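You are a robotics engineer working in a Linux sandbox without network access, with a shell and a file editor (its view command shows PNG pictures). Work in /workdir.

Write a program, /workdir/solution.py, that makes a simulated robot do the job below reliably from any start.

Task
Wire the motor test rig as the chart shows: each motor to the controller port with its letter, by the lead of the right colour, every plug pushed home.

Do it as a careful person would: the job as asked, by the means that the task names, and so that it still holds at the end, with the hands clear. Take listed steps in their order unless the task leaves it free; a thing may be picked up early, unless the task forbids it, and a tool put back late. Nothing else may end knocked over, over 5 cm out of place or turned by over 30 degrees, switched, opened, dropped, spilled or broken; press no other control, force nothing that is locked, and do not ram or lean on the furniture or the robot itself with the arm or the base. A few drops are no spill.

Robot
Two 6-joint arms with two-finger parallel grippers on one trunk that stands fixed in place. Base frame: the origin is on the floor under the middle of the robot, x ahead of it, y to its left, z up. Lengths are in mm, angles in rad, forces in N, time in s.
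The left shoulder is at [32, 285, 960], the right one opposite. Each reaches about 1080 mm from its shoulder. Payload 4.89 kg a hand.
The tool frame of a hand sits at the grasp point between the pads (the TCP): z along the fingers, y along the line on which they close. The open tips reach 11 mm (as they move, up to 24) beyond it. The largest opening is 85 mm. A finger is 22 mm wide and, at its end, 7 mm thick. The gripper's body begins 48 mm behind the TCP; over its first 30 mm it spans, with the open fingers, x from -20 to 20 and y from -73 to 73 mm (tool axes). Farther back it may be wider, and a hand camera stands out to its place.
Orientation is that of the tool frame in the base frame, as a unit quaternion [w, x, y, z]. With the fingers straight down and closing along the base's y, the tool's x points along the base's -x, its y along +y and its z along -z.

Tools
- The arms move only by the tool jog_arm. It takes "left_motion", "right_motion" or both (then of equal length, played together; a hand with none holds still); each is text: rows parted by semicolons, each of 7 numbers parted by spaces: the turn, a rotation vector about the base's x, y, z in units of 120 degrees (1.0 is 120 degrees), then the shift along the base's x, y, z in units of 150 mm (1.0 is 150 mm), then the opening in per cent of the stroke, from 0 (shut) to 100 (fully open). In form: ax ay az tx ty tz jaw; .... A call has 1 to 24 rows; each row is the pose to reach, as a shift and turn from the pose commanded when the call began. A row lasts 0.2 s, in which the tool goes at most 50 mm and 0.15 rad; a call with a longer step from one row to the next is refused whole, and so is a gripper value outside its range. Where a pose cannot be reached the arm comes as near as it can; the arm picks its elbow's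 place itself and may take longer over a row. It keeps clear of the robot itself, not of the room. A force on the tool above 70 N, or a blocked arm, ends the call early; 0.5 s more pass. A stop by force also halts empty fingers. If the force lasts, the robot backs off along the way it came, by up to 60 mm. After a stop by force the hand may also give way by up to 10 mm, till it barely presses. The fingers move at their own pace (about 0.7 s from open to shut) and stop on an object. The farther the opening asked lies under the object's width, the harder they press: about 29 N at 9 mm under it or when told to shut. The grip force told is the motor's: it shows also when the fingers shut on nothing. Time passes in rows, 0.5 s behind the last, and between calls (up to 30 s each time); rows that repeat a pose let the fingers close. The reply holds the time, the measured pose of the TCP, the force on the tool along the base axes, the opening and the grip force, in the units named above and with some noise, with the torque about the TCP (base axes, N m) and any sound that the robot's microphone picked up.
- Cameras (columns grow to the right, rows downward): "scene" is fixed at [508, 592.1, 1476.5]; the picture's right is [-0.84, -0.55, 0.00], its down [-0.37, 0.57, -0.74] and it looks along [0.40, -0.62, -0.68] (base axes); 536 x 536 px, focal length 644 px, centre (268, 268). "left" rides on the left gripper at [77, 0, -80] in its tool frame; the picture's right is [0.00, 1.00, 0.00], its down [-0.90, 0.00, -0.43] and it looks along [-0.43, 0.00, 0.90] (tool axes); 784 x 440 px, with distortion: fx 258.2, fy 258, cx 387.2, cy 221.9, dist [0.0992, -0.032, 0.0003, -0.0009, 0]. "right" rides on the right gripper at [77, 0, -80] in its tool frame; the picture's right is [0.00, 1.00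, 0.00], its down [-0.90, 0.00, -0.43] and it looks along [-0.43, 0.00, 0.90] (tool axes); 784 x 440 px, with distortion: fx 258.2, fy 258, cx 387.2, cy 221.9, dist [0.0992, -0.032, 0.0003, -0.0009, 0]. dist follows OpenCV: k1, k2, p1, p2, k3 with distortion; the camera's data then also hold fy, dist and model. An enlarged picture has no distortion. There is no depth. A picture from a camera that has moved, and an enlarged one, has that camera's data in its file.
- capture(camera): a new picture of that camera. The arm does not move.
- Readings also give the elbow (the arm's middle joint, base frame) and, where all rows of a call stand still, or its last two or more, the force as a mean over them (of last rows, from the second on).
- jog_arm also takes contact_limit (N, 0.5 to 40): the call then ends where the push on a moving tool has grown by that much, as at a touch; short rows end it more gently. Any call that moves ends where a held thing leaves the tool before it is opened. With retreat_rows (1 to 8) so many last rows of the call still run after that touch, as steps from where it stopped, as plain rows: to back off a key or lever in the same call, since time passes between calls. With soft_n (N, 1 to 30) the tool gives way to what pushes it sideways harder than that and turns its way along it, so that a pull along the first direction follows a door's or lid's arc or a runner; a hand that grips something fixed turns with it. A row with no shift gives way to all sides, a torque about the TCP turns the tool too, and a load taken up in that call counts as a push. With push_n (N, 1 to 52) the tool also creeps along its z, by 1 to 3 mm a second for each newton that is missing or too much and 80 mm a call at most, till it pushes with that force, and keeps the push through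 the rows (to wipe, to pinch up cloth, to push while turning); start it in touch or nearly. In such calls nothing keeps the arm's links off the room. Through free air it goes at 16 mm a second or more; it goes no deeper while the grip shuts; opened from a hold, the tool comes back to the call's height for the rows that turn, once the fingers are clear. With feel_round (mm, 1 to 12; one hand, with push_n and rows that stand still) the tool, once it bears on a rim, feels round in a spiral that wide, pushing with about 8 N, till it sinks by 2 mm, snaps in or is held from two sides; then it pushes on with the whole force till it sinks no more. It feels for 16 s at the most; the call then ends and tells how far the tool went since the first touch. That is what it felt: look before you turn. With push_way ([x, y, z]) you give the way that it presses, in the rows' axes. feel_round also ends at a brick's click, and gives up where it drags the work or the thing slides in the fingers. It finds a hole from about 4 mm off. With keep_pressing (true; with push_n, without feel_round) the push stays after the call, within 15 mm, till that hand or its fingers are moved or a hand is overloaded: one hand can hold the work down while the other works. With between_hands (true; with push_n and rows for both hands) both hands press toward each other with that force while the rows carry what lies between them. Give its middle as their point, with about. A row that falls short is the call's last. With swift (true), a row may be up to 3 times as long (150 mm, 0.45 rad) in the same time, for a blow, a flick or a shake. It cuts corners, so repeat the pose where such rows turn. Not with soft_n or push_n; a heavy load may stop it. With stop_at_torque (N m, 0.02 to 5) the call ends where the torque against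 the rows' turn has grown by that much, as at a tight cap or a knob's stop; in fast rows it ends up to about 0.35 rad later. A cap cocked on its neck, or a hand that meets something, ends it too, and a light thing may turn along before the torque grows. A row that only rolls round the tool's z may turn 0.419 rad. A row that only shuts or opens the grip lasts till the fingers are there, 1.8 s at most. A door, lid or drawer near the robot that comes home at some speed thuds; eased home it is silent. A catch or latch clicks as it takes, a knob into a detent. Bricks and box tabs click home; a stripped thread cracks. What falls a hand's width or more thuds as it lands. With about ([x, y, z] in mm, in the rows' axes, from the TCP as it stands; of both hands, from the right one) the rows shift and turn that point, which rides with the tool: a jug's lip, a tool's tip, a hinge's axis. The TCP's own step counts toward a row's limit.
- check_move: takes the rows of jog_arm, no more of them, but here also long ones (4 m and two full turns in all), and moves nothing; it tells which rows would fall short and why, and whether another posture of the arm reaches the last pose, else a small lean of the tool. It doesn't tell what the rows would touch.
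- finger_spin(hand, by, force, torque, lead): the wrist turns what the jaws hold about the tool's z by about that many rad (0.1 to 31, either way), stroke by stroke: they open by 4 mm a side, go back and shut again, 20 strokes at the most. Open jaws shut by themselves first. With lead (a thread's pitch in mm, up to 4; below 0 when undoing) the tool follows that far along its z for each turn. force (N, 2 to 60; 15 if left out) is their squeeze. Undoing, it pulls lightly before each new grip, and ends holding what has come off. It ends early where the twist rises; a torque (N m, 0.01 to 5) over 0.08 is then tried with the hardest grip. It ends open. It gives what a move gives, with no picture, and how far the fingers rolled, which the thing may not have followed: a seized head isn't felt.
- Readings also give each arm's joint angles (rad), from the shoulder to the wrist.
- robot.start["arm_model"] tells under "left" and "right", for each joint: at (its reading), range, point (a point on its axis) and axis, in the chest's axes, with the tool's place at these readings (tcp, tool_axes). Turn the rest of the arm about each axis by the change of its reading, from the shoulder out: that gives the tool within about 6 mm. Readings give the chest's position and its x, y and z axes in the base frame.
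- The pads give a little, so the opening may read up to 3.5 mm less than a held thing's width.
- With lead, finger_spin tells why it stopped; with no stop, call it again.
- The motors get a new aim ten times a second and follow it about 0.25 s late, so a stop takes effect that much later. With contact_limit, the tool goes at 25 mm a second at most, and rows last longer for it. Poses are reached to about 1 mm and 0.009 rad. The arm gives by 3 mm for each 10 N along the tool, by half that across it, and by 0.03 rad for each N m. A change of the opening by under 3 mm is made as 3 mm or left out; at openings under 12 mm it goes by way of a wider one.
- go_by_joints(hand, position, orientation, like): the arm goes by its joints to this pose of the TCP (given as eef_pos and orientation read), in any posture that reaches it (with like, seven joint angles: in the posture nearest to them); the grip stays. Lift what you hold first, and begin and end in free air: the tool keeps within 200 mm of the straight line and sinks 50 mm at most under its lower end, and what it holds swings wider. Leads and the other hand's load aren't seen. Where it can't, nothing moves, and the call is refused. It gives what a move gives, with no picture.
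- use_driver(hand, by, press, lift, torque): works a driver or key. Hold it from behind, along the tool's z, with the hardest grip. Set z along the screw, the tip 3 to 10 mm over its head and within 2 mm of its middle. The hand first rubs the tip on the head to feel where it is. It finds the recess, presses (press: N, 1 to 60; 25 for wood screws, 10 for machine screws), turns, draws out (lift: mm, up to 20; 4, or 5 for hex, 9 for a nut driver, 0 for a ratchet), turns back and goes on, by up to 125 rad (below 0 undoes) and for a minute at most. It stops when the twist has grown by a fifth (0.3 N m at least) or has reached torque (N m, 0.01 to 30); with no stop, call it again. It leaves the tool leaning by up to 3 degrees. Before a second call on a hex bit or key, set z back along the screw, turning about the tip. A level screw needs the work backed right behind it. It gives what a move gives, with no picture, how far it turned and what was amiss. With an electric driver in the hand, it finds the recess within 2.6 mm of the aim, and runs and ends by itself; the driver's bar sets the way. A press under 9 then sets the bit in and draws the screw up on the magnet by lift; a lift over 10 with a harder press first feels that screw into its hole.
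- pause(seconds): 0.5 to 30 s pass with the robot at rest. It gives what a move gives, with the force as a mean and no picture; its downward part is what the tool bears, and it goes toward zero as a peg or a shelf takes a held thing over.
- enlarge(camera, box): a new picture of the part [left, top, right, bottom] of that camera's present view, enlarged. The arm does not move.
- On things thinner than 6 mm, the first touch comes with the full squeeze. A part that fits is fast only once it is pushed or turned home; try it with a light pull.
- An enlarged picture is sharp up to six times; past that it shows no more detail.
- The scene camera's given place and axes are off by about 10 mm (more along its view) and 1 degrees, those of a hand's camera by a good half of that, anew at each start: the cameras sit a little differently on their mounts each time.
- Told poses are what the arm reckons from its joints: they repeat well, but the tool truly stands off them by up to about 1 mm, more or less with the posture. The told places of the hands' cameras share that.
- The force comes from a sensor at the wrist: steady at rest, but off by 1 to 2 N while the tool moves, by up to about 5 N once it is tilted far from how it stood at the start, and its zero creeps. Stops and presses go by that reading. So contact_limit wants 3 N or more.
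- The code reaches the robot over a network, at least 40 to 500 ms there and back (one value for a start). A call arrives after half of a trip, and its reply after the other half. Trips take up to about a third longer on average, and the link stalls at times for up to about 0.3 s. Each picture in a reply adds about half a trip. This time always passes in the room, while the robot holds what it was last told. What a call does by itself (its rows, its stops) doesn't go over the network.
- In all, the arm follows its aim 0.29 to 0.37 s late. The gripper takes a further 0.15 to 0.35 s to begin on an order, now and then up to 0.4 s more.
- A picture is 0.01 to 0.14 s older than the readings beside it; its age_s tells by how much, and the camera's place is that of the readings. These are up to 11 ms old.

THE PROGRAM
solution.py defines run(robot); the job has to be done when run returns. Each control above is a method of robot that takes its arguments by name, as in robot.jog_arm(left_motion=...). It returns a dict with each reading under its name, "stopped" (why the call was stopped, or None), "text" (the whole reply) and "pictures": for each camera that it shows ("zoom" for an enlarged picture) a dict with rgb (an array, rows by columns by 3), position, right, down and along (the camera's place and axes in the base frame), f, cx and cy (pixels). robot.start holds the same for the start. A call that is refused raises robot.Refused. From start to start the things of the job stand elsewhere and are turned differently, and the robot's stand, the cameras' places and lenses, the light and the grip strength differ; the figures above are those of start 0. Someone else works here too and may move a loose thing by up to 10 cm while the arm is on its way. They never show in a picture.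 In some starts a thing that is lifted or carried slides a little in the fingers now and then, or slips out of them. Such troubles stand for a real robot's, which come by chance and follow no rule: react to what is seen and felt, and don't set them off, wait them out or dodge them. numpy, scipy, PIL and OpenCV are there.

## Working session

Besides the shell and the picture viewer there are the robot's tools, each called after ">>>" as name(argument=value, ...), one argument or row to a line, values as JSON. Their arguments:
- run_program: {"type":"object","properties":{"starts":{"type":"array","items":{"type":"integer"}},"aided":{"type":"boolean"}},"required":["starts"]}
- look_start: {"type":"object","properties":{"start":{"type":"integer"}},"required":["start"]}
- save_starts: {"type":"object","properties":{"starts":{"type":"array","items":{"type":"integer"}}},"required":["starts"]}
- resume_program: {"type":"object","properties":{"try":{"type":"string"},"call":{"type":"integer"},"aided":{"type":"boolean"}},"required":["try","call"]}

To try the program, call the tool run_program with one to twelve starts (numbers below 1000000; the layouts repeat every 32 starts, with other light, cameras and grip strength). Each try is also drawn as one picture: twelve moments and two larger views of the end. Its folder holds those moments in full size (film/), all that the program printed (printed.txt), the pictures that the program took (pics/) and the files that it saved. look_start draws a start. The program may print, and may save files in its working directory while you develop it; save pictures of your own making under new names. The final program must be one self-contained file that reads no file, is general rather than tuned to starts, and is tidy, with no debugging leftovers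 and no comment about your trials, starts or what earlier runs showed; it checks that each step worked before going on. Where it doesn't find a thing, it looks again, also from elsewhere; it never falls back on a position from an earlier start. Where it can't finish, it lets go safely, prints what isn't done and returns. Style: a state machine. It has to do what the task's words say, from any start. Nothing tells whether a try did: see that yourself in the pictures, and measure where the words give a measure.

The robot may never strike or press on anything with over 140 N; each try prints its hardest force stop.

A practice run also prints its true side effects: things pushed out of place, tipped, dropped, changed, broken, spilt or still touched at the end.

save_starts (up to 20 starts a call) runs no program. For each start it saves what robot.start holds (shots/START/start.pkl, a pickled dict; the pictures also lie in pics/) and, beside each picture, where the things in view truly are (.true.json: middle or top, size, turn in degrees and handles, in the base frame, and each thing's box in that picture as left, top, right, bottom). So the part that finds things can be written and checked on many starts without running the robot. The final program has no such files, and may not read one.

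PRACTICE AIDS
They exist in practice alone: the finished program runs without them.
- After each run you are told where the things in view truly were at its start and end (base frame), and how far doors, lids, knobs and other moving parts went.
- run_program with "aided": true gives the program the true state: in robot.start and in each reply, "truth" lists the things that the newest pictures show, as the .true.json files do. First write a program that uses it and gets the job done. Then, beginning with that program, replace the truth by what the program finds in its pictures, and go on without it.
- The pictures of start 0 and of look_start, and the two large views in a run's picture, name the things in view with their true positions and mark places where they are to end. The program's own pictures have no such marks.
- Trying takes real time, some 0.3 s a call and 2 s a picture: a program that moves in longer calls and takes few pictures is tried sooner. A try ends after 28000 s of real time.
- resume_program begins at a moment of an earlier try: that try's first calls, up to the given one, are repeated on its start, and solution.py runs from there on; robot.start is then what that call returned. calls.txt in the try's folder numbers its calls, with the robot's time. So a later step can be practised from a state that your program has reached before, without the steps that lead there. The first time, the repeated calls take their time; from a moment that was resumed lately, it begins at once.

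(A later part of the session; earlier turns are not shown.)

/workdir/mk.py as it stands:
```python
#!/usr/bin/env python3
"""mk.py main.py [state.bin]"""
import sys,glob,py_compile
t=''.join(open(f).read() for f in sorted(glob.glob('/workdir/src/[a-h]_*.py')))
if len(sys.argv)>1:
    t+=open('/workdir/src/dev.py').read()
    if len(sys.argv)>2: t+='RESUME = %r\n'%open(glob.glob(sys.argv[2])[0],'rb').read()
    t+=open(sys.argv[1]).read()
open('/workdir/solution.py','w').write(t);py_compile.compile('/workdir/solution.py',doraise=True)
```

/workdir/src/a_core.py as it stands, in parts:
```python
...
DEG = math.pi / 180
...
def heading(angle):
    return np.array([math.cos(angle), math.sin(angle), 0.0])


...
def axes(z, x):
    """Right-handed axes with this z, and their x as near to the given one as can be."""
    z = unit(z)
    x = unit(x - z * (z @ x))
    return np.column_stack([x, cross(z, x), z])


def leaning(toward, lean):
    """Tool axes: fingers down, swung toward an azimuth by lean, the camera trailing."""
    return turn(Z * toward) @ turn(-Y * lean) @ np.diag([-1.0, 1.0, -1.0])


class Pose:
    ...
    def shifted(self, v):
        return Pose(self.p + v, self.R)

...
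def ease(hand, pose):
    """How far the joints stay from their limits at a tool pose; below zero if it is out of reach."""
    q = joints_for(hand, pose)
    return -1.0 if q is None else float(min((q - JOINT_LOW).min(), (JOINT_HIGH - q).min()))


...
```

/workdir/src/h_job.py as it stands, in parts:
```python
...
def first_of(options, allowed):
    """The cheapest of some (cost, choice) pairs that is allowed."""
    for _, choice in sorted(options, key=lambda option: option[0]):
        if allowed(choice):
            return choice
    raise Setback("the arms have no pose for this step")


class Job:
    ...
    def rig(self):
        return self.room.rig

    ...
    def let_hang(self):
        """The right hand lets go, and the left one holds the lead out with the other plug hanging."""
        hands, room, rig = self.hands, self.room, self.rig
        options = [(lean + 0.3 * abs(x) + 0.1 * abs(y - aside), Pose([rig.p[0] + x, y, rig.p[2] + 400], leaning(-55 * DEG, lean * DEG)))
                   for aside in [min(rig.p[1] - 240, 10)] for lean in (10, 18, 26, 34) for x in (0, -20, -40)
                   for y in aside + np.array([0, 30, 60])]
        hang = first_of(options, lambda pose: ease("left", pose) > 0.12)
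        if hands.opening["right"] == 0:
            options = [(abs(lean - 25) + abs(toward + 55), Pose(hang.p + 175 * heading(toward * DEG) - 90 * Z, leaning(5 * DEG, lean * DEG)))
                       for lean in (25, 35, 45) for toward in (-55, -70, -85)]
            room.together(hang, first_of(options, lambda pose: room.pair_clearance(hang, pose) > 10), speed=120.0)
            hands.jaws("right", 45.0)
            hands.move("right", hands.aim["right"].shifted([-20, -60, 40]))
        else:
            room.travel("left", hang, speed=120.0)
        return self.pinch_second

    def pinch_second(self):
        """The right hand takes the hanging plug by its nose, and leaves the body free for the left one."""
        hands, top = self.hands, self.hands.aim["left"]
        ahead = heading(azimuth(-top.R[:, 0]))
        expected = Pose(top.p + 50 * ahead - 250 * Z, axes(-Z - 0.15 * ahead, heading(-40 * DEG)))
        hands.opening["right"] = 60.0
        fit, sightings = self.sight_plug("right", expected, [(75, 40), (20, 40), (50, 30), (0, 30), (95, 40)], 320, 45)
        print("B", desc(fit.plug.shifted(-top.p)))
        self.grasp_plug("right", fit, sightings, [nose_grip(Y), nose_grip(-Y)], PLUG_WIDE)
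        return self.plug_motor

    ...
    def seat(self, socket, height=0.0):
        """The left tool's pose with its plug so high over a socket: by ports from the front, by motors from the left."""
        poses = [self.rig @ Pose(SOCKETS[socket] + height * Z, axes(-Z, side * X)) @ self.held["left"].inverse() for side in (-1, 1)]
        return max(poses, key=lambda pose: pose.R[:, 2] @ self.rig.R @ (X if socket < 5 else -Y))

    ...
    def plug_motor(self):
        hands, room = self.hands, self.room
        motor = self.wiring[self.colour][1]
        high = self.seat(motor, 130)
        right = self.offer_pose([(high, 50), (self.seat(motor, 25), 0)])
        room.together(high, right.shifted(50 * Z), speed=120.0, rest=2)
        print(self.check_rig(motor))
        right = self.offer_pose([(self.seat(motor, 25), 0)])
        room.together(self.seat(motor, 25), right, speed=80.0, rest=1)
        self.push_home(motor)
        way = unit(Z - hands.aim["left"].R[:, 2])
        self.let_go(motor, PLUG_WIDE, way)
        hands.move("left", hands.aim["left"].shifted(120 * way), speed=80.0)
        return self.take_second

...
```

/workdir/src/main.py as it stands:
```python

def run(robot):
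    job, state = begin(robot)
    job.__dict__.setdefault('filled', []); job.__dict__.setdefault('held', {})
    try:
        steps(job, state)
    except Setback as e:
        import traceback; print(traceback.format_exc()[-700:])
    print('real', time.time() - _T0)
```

>>> resume_program(
  try="010_start13",
  call=30,
)

```text
start 13: the program ran to its end; ended at 111 s after 20 calls; force stops 0; side effects: mr green lead out is still touched; picture: runs/018_start13/film.png
truly, at the start (base frame, mm): red lead middle [933.0, 142.0, 752.0]; red plug middle [1026.0, 148.0, 755.0], turned -6.0 degrees; red plug middle [1022.0, 114.0, 755.0], turned 8.0 degrees; green lead middle [932.0, 48.0, 752.0]; green plug middle [1021.0, 78.0, 755.0], turned 1.0 degrees; green plug middle [1026.0, 44.0, 755.0], turned 14.0 degrees; blue lead middle [798.0, -48.0, 752.0]; blue plug middle [890.0, -35.0, 755.0], turned -6.0 degrees; blue plug middle [889.0, -69.0, 755.0], turned 4.0 degrees; yellow lead middle [943.0, -106.0, 753.0]; yellow plug middle [1024.0, -61.0, 755.0], turned -162.0 degrees; yellow plug middle [1034.0, -93.0, 755.0], turned 167.0 degrees; white lead middle [848.0, -126.0, 752.0]; white plug middle [942.0, -122.0, 755.0], turned -11.0 degrees; white plug middle [937.0, -155.0, 755.0], turned 1.0 degrees; motor test rig middle [878.0, 337.0, 783.0], turned -86.0 degrees
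truly, at the end (base frame, mm): red lead middle [933.0, 142.0, 752.0]; red plug middle [1026.0, 148.0, 755.0], turned -6.0 degrees; red plug middle [1022.0, 114.0, 755.0], turned 8.0 degrees; green lead middle [856.0, -15.0, 1041.0]; green plug middle [840.0, 42.0, 1124.0], turned -56.0 degrees; green plug middle [891.0, -10.0, 884.0], turned 127.0 degrees; blue lead middle [798.0, -48.0, 752.0]; blue plug middle [890.0, -35.0, 755.0], turned -137.0 degrees; blue plug middle [889.0, -69.0, 755.0], turned 4.0 degrees; yellow lead middle [943.0, -106.0, 753.0]; yellow plug middle [1024.0, -61.0, 755.0], turned -162.0 degrees; yellow plug middle [1034.0, -93.0, 755.0], turned 167.0 degrees; white lead middle [848.0, -126.0, 752.0]; white plug middle [942.0, -122.0, 755.0], turned -11.0 degrees; white plug middle [937.0, -155.0, 755.0], turned 1.0 degrees; wiring chart middle [1130.0, 270.0, 919.0], turned -90.0 degrees
resumed lift_lead [ 0.1 -0.1 -0.2] [-0.2  0.   0.1]
-- lift_lead green call 30 pic 12 t 65.1
-- take_first green call 31 pic 12 t 69.0
plug fit 1.4921487784389722 (0.7632389134172665, array([-0.2 , -0.14,  0.03,  0.17]))
A p=[  -9.47   -9.01 -219.52] tilt=11.3 nose=[ 0.17  0.1  -0.98] wide_az=-141.2
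close fit 0.7609074880848494 [-0.44  0.49  0.31] [-0.31 -0.05 -0.08] [ 0.11  0.01 -0.33  0.21  0.02 -0.33] p=[882.14 -58.52 898.84] tilt=11.2 nose=[ 0.17  0.1  -0.98] wide_az=-141.2 0.9265996217727661
force [-0.8  0.9  1. ] [-0.2   0.77 -0.29]
gap 14.7
held 0.3997364307762 [-0.37  2.81 -0.07] [-0.08  0.23  0.  ]
-- let_hang green call 42 pic 16 t 90.5
-- pinch_second green call 46 pic 16 t 101.1
plug fit 1.2631869005813985 (0.6332991230144888, array([ 0.11,  0.18, -0.24, -0.14]))
B p=[  49.34  -48.36 -269.36] tilt=15.5 nose=[ 0.21  0.17 -0.96] wide_az=35.7
^^^^^^^^^^^
  File "solution.py", line 1528, in steps
    state = state()
  File "solution.py", line 1342, in pinch_second
    self.grasp_plug("right", fit, sightings, [nose_grip(Y), nose_grip(-Y)], PLUG_WIDE)
    ~~~~~~~~~~~~~~~^^^^^^^^^^^^^^^^^^^^^^^^^^^^^^^^^^^^^^^^^^^^^^^^^^^^^^^^^^^^^^^^^^^
  File "solution.py", line 1275, in grasp_plug
    grip = first_of(enumerate(grips), lambda grip: all(
        ease(hand, pose) > 0.05 and room.clearance(hand, pose, other=other) > 0
        for pose in (plug @ grip, (plug @ grip).backed(50))))
  File "solution.py", line 1090, in first_of
    raise Setback("the arms have no pose for this step")
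<run_path>.Setback: the arms have no pose for this step

real 146.73020267486572
```

```bash
cd /workdir && python3 - <<'EOF'
s=open('src/h_job.py').read()
s=s.replace('''Pose([rig.p[0] + x, y, rig.p[2] + 400], leaning(-55 * DEG, lean * DEG)))
                   for aside in [min(rig.p[1] - 240, 10)] for lean in (10, 18, 26, 34) for x in (0, -20, -40)''','''Pose([rig.p[0] + x, y, rig.p[2] + 398], leaning(-88 * DEG, lean * DEG)))
                   for aside in [min(rig.p[1] - 190, 80)] for lean in (4, 12, 20, 28) for x in (10, -10, -30, -50)''')
s=s.replace('''abs(toward + 55), Pose(hang.p + 175 * heading(toward * DEG) - 90 * Z, leaning(5 * DEG, lean * DEG)))
                       for lean in (25, 35, 45) for toward in (-55, -70, -85)]''','''abs(toward + 88), Pose(hang.p + 175 * heading(toward * DEG) - 90 * Z, leaning(60 * DEG, lean * DEG)))
                       for lean in (25, 35, 45) for toward in (-88, -100)]''')
s=s.replace("top.p + 50 * ahead - 250 * Z, axes(-Z - 0.15 * ahead, heading(-40 * DEG)))","top.p + 65 * ahead - 262 * Z, axes(-Z, X))")
s=s.replace('''        high = self.seat(motor, 130)
''','''        high = first_of(enumerate(self.seat(motor, 130).shifted(-back * X) for back in (0, 20, 40, 60)),
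                        lambda pose: ease("left", pose) > 0.1)
''')
open('src/h_job.py','w').write(s)
EOF
./mk.py src/main.py runs/018_start13/state_042_let_hang.bin
```

```text
(no output)
```

>>> resume_program(
  try="018_start13",
  call=42,
)

```text
start 13: the program ran to its end; ended at 108 s after 8 calls; force stops 0; side effects: mr green lead out is still touched; picture: runs/019_start13/film.png
truly, at the start (base frame, mm): red lead middle [933.0, 142.0, 752.0]; red plug middle [1026.0, 148.0, 755.0], turned -6.0 degrees; red plug middle [1022.0, 114.0, 755.0], turned 8.0 degrees; green lead middle [932.0, 48.0, 752.0]; green plug middle [1021.0, 78.0, 755.0], turned 1.0 degrees; green plug middle [1026.0, 44.0, 755.0], turned 14.0 degrees; blue lead middle [798.0, -48.0, 752.0]; blue plug middle [890.0, -35.0, 755.0], turned -6.0 degrees; blue plug middle [889.0, -69.0, 755.0], turned 4.0 degrees; yellow lead middle [943.0, -106.0, 753.0]; yellow plug middle [1024.0, -61.0, 755.0], turned -162.0 degrees; yellow plug middle [1034.0, -93.0, 755.0], turned 167.0 degrees; white lead middle [848.0, -126.0, 752.0]; white plug middle [942.0, -122.0, 755.0], turned -11.0 degrees; white plug middle [937.0, -155.0, 755.0], turned 1.0 degrees; motor test rig middle [878.0, 337.0, 783.0], turned -86.0 degrees
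truly, at the end (base frame, mm): red lead middle [933.0, 142.0, 752.0]; red plug middle [1026.0, 148.0, 755.0], turned -6.0 degrees; red plug middle [1022.0, 114.0, 755.0], turned 8.0 degrees; green lead middle [776.0, 45.0, 1039.0]; green plug middle [791.0, 118.0, 1124.0], turned -88.0 degrees; green plug middle [812.0, 53.0, 894.0], turned 138.0 degrees; blue lead middle [798.0, -48.0, 752.0]; blue plug middle [890.0, -35.0, 755.0], turned -137.0 degrees; blue plug middle [889.0, -69.0, 755.0], turned 4.0 degrees; yellow lead middle [943.0, -106.0, 753.0]; yellow plug middle [1024.0, -61.0, 755.0], turned -162.0 degrees; yellow plug middle [1034.0, -93.0, 755.0], turned 167.0 degrees; white lead middle [848.0, -126.0, 752.0]; white plug middle [942.0, -122.0, 755.0], turned -11.0 degrees; white plug middle [937.0, -155.0, 755.0], turned 1.0 degrees; wiring chart middle [1130.0, 270.0, 919.0], turned -90.0 degrees
resumed let_hang [-0.1  0.  -0.4] [-0.1  0.2  0.1]
-- let_hang green call 42 pic 16 t 90.5
-- pinch_second green call 46 pic 16 t 100.8
plug fit 1.3159911310043748 (0.696262348231357, array([ 0.15,  0.05, -0.16, -0.03]))
B p=[  21.19  -54.42 -256.98] tilt=29.3 nose=[ 0.34  0.35 -0.87] wide_az=50.8
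^^^^^^^^^^^
  File "solution.py", line 1529, in steps
    state = state()
  File "solution.py", line 1342, in pinch_second
    self.grasp_plug("right", fit, sightings, [nose_grip(Y), nose_grip(-Y)], PLUG_WIDE)
    ~~~~~~~~~~~~~~~^^^^^^^^^^^^^^^^^^^^^^^^^^^^^^^^^^^^^^^^^^^^^^^^^^^^^^^^^^^^^^^^^^^
  File "solution.py", line 1275, in grasp_plug
    grip = first_of(enumerate(grips), lambda grip: all(
        ease(hand, pose) > 0.05 and room.clearance(hand, pose, other=other) > 0
        for pose in (plug @ grip, (plug @ grip).backed(50))))
  File "solution.py", line 1090, in first_of
    raise Setback("the arms have no pose for this step")
<run_path>.Setback: the arms have no pose for this step

real 79.65208601951599
```

```bash
cd /workdir && ls && wc -l src/* && cat src/a_core.py
```

```text
__pycache__
ba.py
base.py
k0.py
k1.py
k2.py
lib.py
mk.py
mk.sh
mock.py
mont.py
old_h_job_P.txt
ov.py
p6.pkl
pics
pv.py
runs
shots
solution.py
src
start0
t1.py
t2.py
t3.py
t4.py
t5.py
t6.py
t7.py
t8.py
t9.py
tr.py
v
x6.pkl
  408 src/a_core.py
  142 src/b_rig.py
  114 src/c_chart.py
  114 src/d_leads.py
   81 src/dev.py
  111 src/e_room.py
  188 src/f_plug.py
  373 src/h_job.py
    9 src/main.py
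   32 src/probe1.py
   32 src/probe2.py
    5 src/probe3.py
   34 src/probe4.py
   15 src/probe5.py
 1658 total
"""Wire the motor test rig as its chart shows.

The left hand reads the rig and the chart. Then, lead by lead: the right hand
lifts the lead off the bench, the left hand takes the plug that hangs from it,
the right hand takes the cord just above the other plug, the left hand pushes
its plug into the controller, takes the other one over and pushes it into the
motor. Lengths are in mm and angles in rad, in the robot's base frame.
"""
import collections
import functools
import itertools
import math

import cv2
import numpy as np
from scipy import ndimage
from scipy.optimize import least_squares, linear_sum_assignment
from scipy.spatial.transform import Rotation

X, Y, Z = np.eye(3)
DEG = math.pi / 180
HANDS = ("left", "right")


class Setback(Exception):
    """A step did not work; the state machine decides what comes next."""


# ---------------------------------------------------------------- geometry

def unit(v):
    v = np.asarray(v, float)
    return v / (np.linalg.norm(v) + 1e-12)


def norm(v):
    return float(np.linalg.norm(v))


def cross(a, b):
    return np.array([a[1] * b[2] - a[2] * b[1], a[2] * b[0] - a[0] * b[2], a[0] * b[1] - a[1] * b[0]])


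def heading(angle):
    return np.array([math.cos(angle), math.sin(angle), 0.0])


def azimuth(v):
    return math.atan2(v[1], v[0])


def wrap(angle, period=2 * math.pi):
    return (angle + period / 2) % period - period / 2


def turn(rotvec):
    return cv2.Rodrigues(np.asarray(rotvec, float).reshape(3, 1))[0]


def turn_between(a, b):
    """Rotation vector that carries the axes a onto the axes b."""
    return Rotation.from_matrix(b @ a.T).as_rotvec()


def axes(z, x):
    """Right-handed axes with this z, and their x as near to the given one as can be."""
    z = unit(z)
    x = unit(x - z * (z @ x))
    return np.column_stack([x, cross(z, x), z])


def leaning(toward, lean):
    """Tool axes: fingers down, swung toward an azimuth by lean, the camera trailing."""
    return turn(Z * toward) @ turn(-Y * lean) @ np.diag([-1.0, 1.0, -1.0])


class Pose:
    def __init__(self, p, R):
        self.p, self.R = np.asarray(p, float), np.asarray(R, float)

    def __matmul__(self, other):
        return Pose(self.p + self.R @ other.p, self.R @ other.R)

    def inverse(self):
        return Pose(-self.R.T @ self.p, self.R.T)

    def to_world(self, points):
        return np.asarray(points, float) @ self.R.T + self.p

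    def to_local(self, points):
        return (np.asarray(points, float) - self.p) @ self.R

    def shifted(self, v):
        return Pose(self.p + v, self.R)

    def backed(self, distance):
        return self.shifted(-distance * self.R[:, 2])

    def turned(self, rotvec, about):
        Q = turn(rotvec)
        return Pose(about + Q @ (self.p - about), Q @ self.R)

    def toward(self, other, share):
        return Pose(self.p + share * (other.p - self.p), turn(share * turn_between(self.R, other.R)) @ self.R)


# ---------------------------------------------------------------- the arms

SHOULDER = np.array([60.0, -420.0, 960.0])  # of the right arm; the left one is its mirror image
UPPER_ARM, FOREARM, ARM_OFFSET, WRIST, TOOL = 425.0, 392.0, 134.0, 100.0, 242.0
JOINT_LOW = np.array([-2.9, -1.6, 0.25, -1.05, 0.25, -2.98])
JOINT_HIGH = np.array([2.9, 1.9, 2.75, 4.65, 2.5, 2.98])
MIRROR = {"left": np.diag([1.0, -1.0, 1.0]), "right": np.eye(3)}
STROKE = 85.0
TIP = 23.7  # how far nearly shut fingers reach beyond the TCP
FINGER_BALLS = 20  # so many of hand_balls() belong to the fingers
CAMERA = Pose([77.0, 0.0, -80.0], axes([-0.43, 0, 0.90], Y))


def joints_for(hand, pose):
    """Joint angles for a tool pose in the arm's usual posture, or None if out of range."""
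    M = MIRROR[hand]
    R = M @ pose.R @ M
    w = M @ pose.p - TOOL * R[:, 2] - SHOULDER
    if math.hypot(w[0], w[1]) <= ARM_OFFSET:
        return None
    pan = azimuth(w) - math.asin(ARM_OFFSET / math.hypot(w[0], w[1]))
    ahead, aside = heading(pan), heading(pan + math.pi / 2)
    u = unit(cross(R[:, 2], aside))
    x, z = (w - WRIST * u) @ ahead, (w - WRIST * u)[2]
    bend = (x * x + z * z - UPPER_ARM ** 2 - FOREARM ** 2) / (2 * UPPER_ARM * FOREARM)
    if abs(bend) > 1:
        return None
    elbow = math.acos(bend)
    lift = math.atan2(x, z) - math.atan2(FOREARM * math.sin(elbow), UPPER_ARM + FOREARM * bend)
    pitch = wrap(lift + elbow - math.atan2(-u[2], u @ ahead) - 1.8) + 1.8
    q = np.array([pan, lift, elbow, pitch, math.acos(np.clip(R[:, 2] @ aside, -1, 1)),
                  math.atan2(u @ R[:, 1], -u @ R[:, 0])])
    return q if np.all(q > JOINT_LOW) and np.all(q < JOINT_HIGH) else None


def ease(hand, pose):
    """How far the joints stay from their limits at a tool pose; below zero if it is out of reach."""
    q = joints_for(hand, pose)
    return -1.0 if q is None else float(min((q - JOINT_LOW).min(), (JOINT_HIGH - q).min()))


def arm_at(hand, q):
    """The tool pose, and the elbow and the three wrist joints, at these joint angles."""
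    ahead, aside = heading(q[0]), heading(q[0] + math.pi / 2)
    elbow = SHOULDER + 7 * aside + UPPER_ARM * (math.sin(q[1]) * ahead + math.cos(q[1]) * Z)
    first = elbow + FOREARM * (math.sin(q[1] + q[2]) * ahead + math.cos(q[1] + q[2]) * Z)
    second = first + (ARM_OFFSET - 7) * aside
    u = math.cos(q[1] + q[2] - q[3]) * ahead - math.sin(q[1] + q[2] - q[3]) * Z
    along = math.cos(q[4]) * aside + math.sin(q[4]) * cross(aside, u)
    third = second + WRIST * u
    M = MIRROR[hand]
    R = axes(along, -u) @ turn(Z * q[5])
    return Pose(M @ (third + TOOL * along), M @ R @ M), np.array([elbow, first, second, third]) @ M


@functools.lru_cache(maxsize=64)
def hand_balls(gap):
    """Balls (x, y, z, radius; tool frame) that cover the gripper and its camera."""
    y, tip = gap / 2, TIP - 12.7 * (gap / STROKE) ** 2.5
    finger = [(x, y + 3.5, tip - d, 5) for x in (-6, 6) for d in (5, 13, 21)]
    finger += [(0, y + 10, tip - 30, 13), (0, y + 15, tip - 48, 17), (0, 0.75 * y + 24, -45, 21), (0, 42, -66, 25)]
    body = [(0, 0, -68, 27), (-40, 0, -96, 26), (82, 0, -92, 21), (55, 0, -108, 10)]
    body += [(0, 0, z, 42) for z in (-118, -160, -200)]
    return np.array(finger + [(x, -s, z, r) for x, s, z, r in finger] + body, float)


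def placed(pose, balls):
    return np.column_stack([pose.to_world(balls[:, :3]), balls[:, 3]])


def arm_balls(hand, pose, gap, q=None):
    """Balls (x, y, z, radius; base frame) that cover hand, wrist and forearm, or None if out of reach."""
    q = joints_for(hand, pose) if q is None else q
    if q is None:
        return None
    elbow, first, second, third = arm_at(hand, q)[1]
    links = [first + s * (elbow - first) for s in (0, 0.2, 0.4, 0.6)]
    links += [(first + second) / 2, second, (second + third) / 2, third, third + 0.2 * (third - pose.p)]
    return np.vstack([placed(pose, hand_balls(gap)), np.column_stack([links, np.full(len(links), 55.0)])])


def room_between(a, b):
    return float((np.linalg.norm(a[:, None, :3] - b[:, :3], axis=2) - a[:, 3:] - b[:, 3]).min())


def room_to_box(balls, frame, half):
    return float((np.linalg.norm(np.maximum(np.abs(frame.to_local(balls[:, :3])) - half, 0), axis=1)
                  - balls[:, 3]).min())


def route(hand, start, goal, q_start):
    """The way between two tool poses as a function of 0..1: straight if the joints allow it."""
    q_goal = joints_for(hand, goal)
    if q_goal is None:
        raise Setback(f"a pose is out of the {hand} arm's reach")
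    steps = [q_start] + [joints_for(hand, start.toward(goal, s)) for s in np.linspace(0, 1, 17)[1:]]
    short = norm(goal.p - start.p) < 40 and norm(turn_between(start.R, goal.R)) < 0.2
    if short or all(q is not None for q in steps) and np.abs(np.diff(steps, axis=0)).max() < 0.5:
        return lambda s: start.toward(goal, s)

    def by_joints(s):
        pose = arm_at(hand, q_start + s * (q_goal - q_start))[0]
        straight = Pose(start.p + s * (goal.p - start.p), pose.R)
        return straight if on_line else pose

    swept = [Pose(start.p + s * (goal.p - start.p), arm_at(hand, q_start + s * (q_goal - q_start))[0].R)
             for s in np.linspace(0, 1, 25)[1:]]
    steps = [q_start] + [joints_for(hand, pose) for pose in swept]
    on_line = all(q is not None for q in steps) and np.abs(np.diff(steps, axis=0)).max() < 0.5
    return by_joints


# ---------------------------------------------------------------- pictures

RING = np.array([heading(a) for a in np.arange(12) * math.pi / 6])
WHITE = 200.0  # pictures are balanced so that lit white plastic reads this


class View:
    """An undistorted picture, with the pose of the camera that took it."""

    def __init__(self, picture, offset, mount, white):
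        self.rgb = (picture["rgb"] * (WHITE / white)).astype(np.float32)
        self.told = Pose(picture["position"] - offset, axes(picture["along"], np.asarray(picture["right"])))
        self.f = float(picture["f"])
        self.centre = np.array([picture["cx"], picture["cy"]]) - 0.5
        self.pose = self.told @ mount
        self.clear = np.ones(self.rgb.shape[:2], np.float32)

    def project(self, points):
        v = self.pose.to_local(points)
        return v[..., :2] / np.maximum(v[..., 2:], 1.0) * self.f + self.centre

    def rays(self, pixels):
        flat = (np.asarray(pixels, float) - self.centre) / self.f
        return np.concatenate([flat, np.ones(flat.shape[:-1] + (1,))], -1) @ self.pose.R.T

    def on_level(self, pixels, z):
        rays = self.rays(pixels)
        return self.pose.p + rays * (z - self.pose.p[2]) / np.minimum(rays[..., 2:], -1e-3)

    def hide(self, balls):
        """Rule out the parts of the picture that these balls cover."""
        for *centre, radius in balls:
            v = self.pose.to_local(centre)
            if v[2] > radius + 5:
                rim = centre + (radius + 2.5) * RING @ axes(centre - self.pose.p, self.pose.R[:, 0]).T
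                cv2.fillConvexPoly(self.clear, np.clip(self.project(rim), -9999, 9999).astype(np.int32), 0)

    def shows(self, points):
        uv = self.project(points)
        return np.all((uv >= 1) & (uv <= np.array(self.clear.shape[::-1]) - 2), -1) & (sample(self.clear, uv) > 0.5)

    def scale(self, point):
        """Pixels per mm at a point."""
        return self.f / max(self.pose.to_local(point)[2], 1.0)

    def sample(self, points, image=None):
        return sample(self.rgb if image is None else image, self.project(points))


def sample(image, pixels):
    """Bilinear look-up at any array of pixel positions."""
    flat = np.asarray(pixels, np.float32).reshape(-1, 2)
    padded = np.pad(flat, ((0, -len(flat) % 512), (0, 0))).reshape(-1, 512, 2)
    out = cv2.remap(image, padded, None, cv2.INTER_LINEAR, borderMode=cv2.BORDER_REPLICATE)
    return out.reshape((-1,) + image.shape[2:])[:len(flat)].reshape(np.shape(pixels)[:-1] + image.shape[2:])


def sheet(centre, right, down, width, height, step):
    """A grid of points on a flat rectangle, as rows by columns."""
    u, v = np.meshgrid(np.arange(-width / 2, width / 2, step), np.arange(-height / 2, height / 2, step))
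    return centre + u[..., None] * right + v[..., None] * down


def blur(image, sigma):
    return cv2.GaussianBlur(image, (0, 0), sigma)


def disc(radius):
    size = 2 * max(1, int(round(radius))) + 1
    return cv2.getStructuringElement(cv2.MORPH_ELLIPSE, (size, size))


# ---------------------------------------------------------------- the robot

class Hands:
    """Moves the arms to absolute poses and takes pictures with the hand cameras."""

    def __init__(self, robot):
        self.robot = robot
        self.reply = robot.start
        self.lens = {h: robot.start["pictures"][h] for h in HANDS}
        self.mount = {h: Pose(np.zeros(3), np.eye(3)) for h in HANDS}
        self.white = {h: np.full(3, WHITE) for h in HANDS}
        self.offsets = {h: [self.lens[h]["position"] - (self.measured(h) @ CAMERA).p] for h in HANDS}
        self.aim = {h: self.measured(h) for h in HANDS}
        self.opening = {h: min(STROKE, self.gap(h)) for h in HANDS}

    def measured(self, hand):
        w, x, y, z = self.reply[hand + "_orientation"]
        return Pose(self.reply[hand + "_eef_pos"], Rotation.from_quat([x, y, z, w]).as_matrix())

    def gap(self, hand):
        return self.reply[hand + "_finger_gap"]

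    def force(self, hand):
        return np.array(self.reply[hand + "_ft_force"])

    def joints(self, hand):
        return np.array(self.reply[hand + "_joint angles"])[[0, 1, 3, 4, 5, 6]]

    def play(self, paths, **options):
        """One jog_arm call through lists of poses. Returns why it stopped early, or None."""
        for hand, path in paths.items():
            aim = self.aim[hand]
            rows = [[*turn_between(aim.R, pose.R) / (120 * DEG), *(pose.p - aim.p) / 150,
                     100 * self.opening[hand] / STROKE] for pose in path]
            options[hand + "_motion"] = "; ".join(" ".join(f"{v:.5f}" for v in row) for row in rows)
        try:
            self.reply = self.robot.jog_arm(**options)
        except self.robot.Refused as refusal:
            raise Setback(f"a move was refused: {refusal}")
        for hand, path in paths.items():
            crept = self.reply["stopped"] or "push_n" in options
            self.aim[hand] = self.measured(hand) if crept else path[-1]
        return self.reply["stopped"]

    def go(self, left=None, right=None, speed=220.0, rest=0):
        """Glide one or both hands to their goals; a way that is blocked is a setback."""
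        goals = {h: g for h, g in zip(HANDS, (left, right)) if g is not None}
        ways = {h: route(h, self.aim[h], g, self.joints(h)) for h, g in goals.items()}
        shares = np.linspace(0, 1, 25)
        cost = np.zeros(24)
        for way in ways.values():
            poses = [way(s) for s in shares]
            cost = np.maximum(cost, [max(norm(b.p - a.p) / (0.2 * speed), norm(turn_between(a.R, b.R)) / 0.13)
                                     for a, b in zip(poses, poses[1:])])
        total = np.r_[0, np.cumsum(cost + 1e-6)]
        ramp = [0.5] if total[-1] > 1.5 else []
        pace = np.cumsum(ramp + [1.0] * max(1, math.ceil(total[-1] - len(ramp))) + ramp)
        rows = list(np.interp(pace / pace[-1] * total[-1], total, shares)) + [1.0] * rest
        for part in np.array_split(rows, math.ceil(len(rows) / 24)):
            stopped = self.play({h: [way(s) for s in part] for h, way in ways.items()})
            if stopped:
                raise Setback(f"a move ended early: {stopped}")
        for hand, goal in goals.items():
            if norm(self.measured(hand).p - goal.p) > 6:
                raise Setback(f"the {hand} arm did not get where it should")

    def move(self, hand, goal, **options):
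        self.go(**{hand: goal}, **options)

    def feel(self, hand, goal, limit=4.0):
        """Creep straight toward a goal. Returns whether something was touched on the way."""
        start = self.aim[hand]
        rows = min(24, max(1, math.ceil(norm(goal.p - start.p) / 5)))
        return bool(self.play({hand: [start.toward(goal, (i + 1) / rows) for i in range(rows)]},
                              contact_limit=limit))

    def settle(self, hand, goal):
        """Go to a pose close by and take out what the arm is off by."""
        self.move(hand, goal, speed=60.0, rest=2)
        now = self.measured(hand)
        if norm(now.p - goal.p) > 0.35:
            self.move(hand, self.aim[hand].shifted(goal.p - now.p), rest=2)

    def jaws(self, hand, opening):
        self.opening[hand] = opening
        self.play({hand: [self.aim[hand]] * 3})
        return self.gap(hand)

    def wait(self, seconds=0.5):
        self.reply = self.robot.pause(seconds=seconds)

    def camera(self, hand):
        return self.measured(hand) @ CAMERA @ self.mount[hand]

    def look(self, hand, target, width):
        """An enlarged picture round a point, about width mm wide there."""
        lens = self.lens[hand]
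        rows, columns = lens["rgb"].shape[:2]
        v = self.camera(hand).to_local(target)
        flat = v[:2] / max(v[2], 1.0)
        r2 = min(flat @ flat, 2.0)
        middle = flat * (1 + lens["dist"][0] * r2 + lens["dist"][1] * r2 * r2) * lens["f"] + [lens["cx"], lens["cy"]]
        half = np.clip(width / 2 * lens["f"] / max(v[2], 1.0), columns / 12, columns / 2) * np.array([1, rows / columns])
        middle = np.clip(middle, half, np.array([columns, rows]) - half)
        box = [int(round(c)) for c in (*(middle - half), *(middle + half))]
        picture = self.robot.enlarge(camera=hand, box=box)["pictures"]["zoom"]
        # The told places of camera and tool differ by a steady bit; pictures are put in the tool's reckoning.
        self.offsets[hand].append(picture["position"] - (self.measured(hand) @ CAMERA).p)
        view = View(picture, np.median(self.offsets[hand], axis=0), self.mount[hand], self.white[hand])
        view.hide(placed(self.measured(hand), hand_balls(self.gap(hand))[:FINGER_BALLS]))
        return view


def viewpoint(target, toward, lean, distance, above=0.0):
    """A tool pose whose camera sees the target at this distance, that much above its picture's middle."""
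    R = leaning(toward, lean)
    sight = R @ CAMERA.R @ turn(X * above) @ Z
    return Pose(target - distance * sight - R @ CAMERA.p, R)
```

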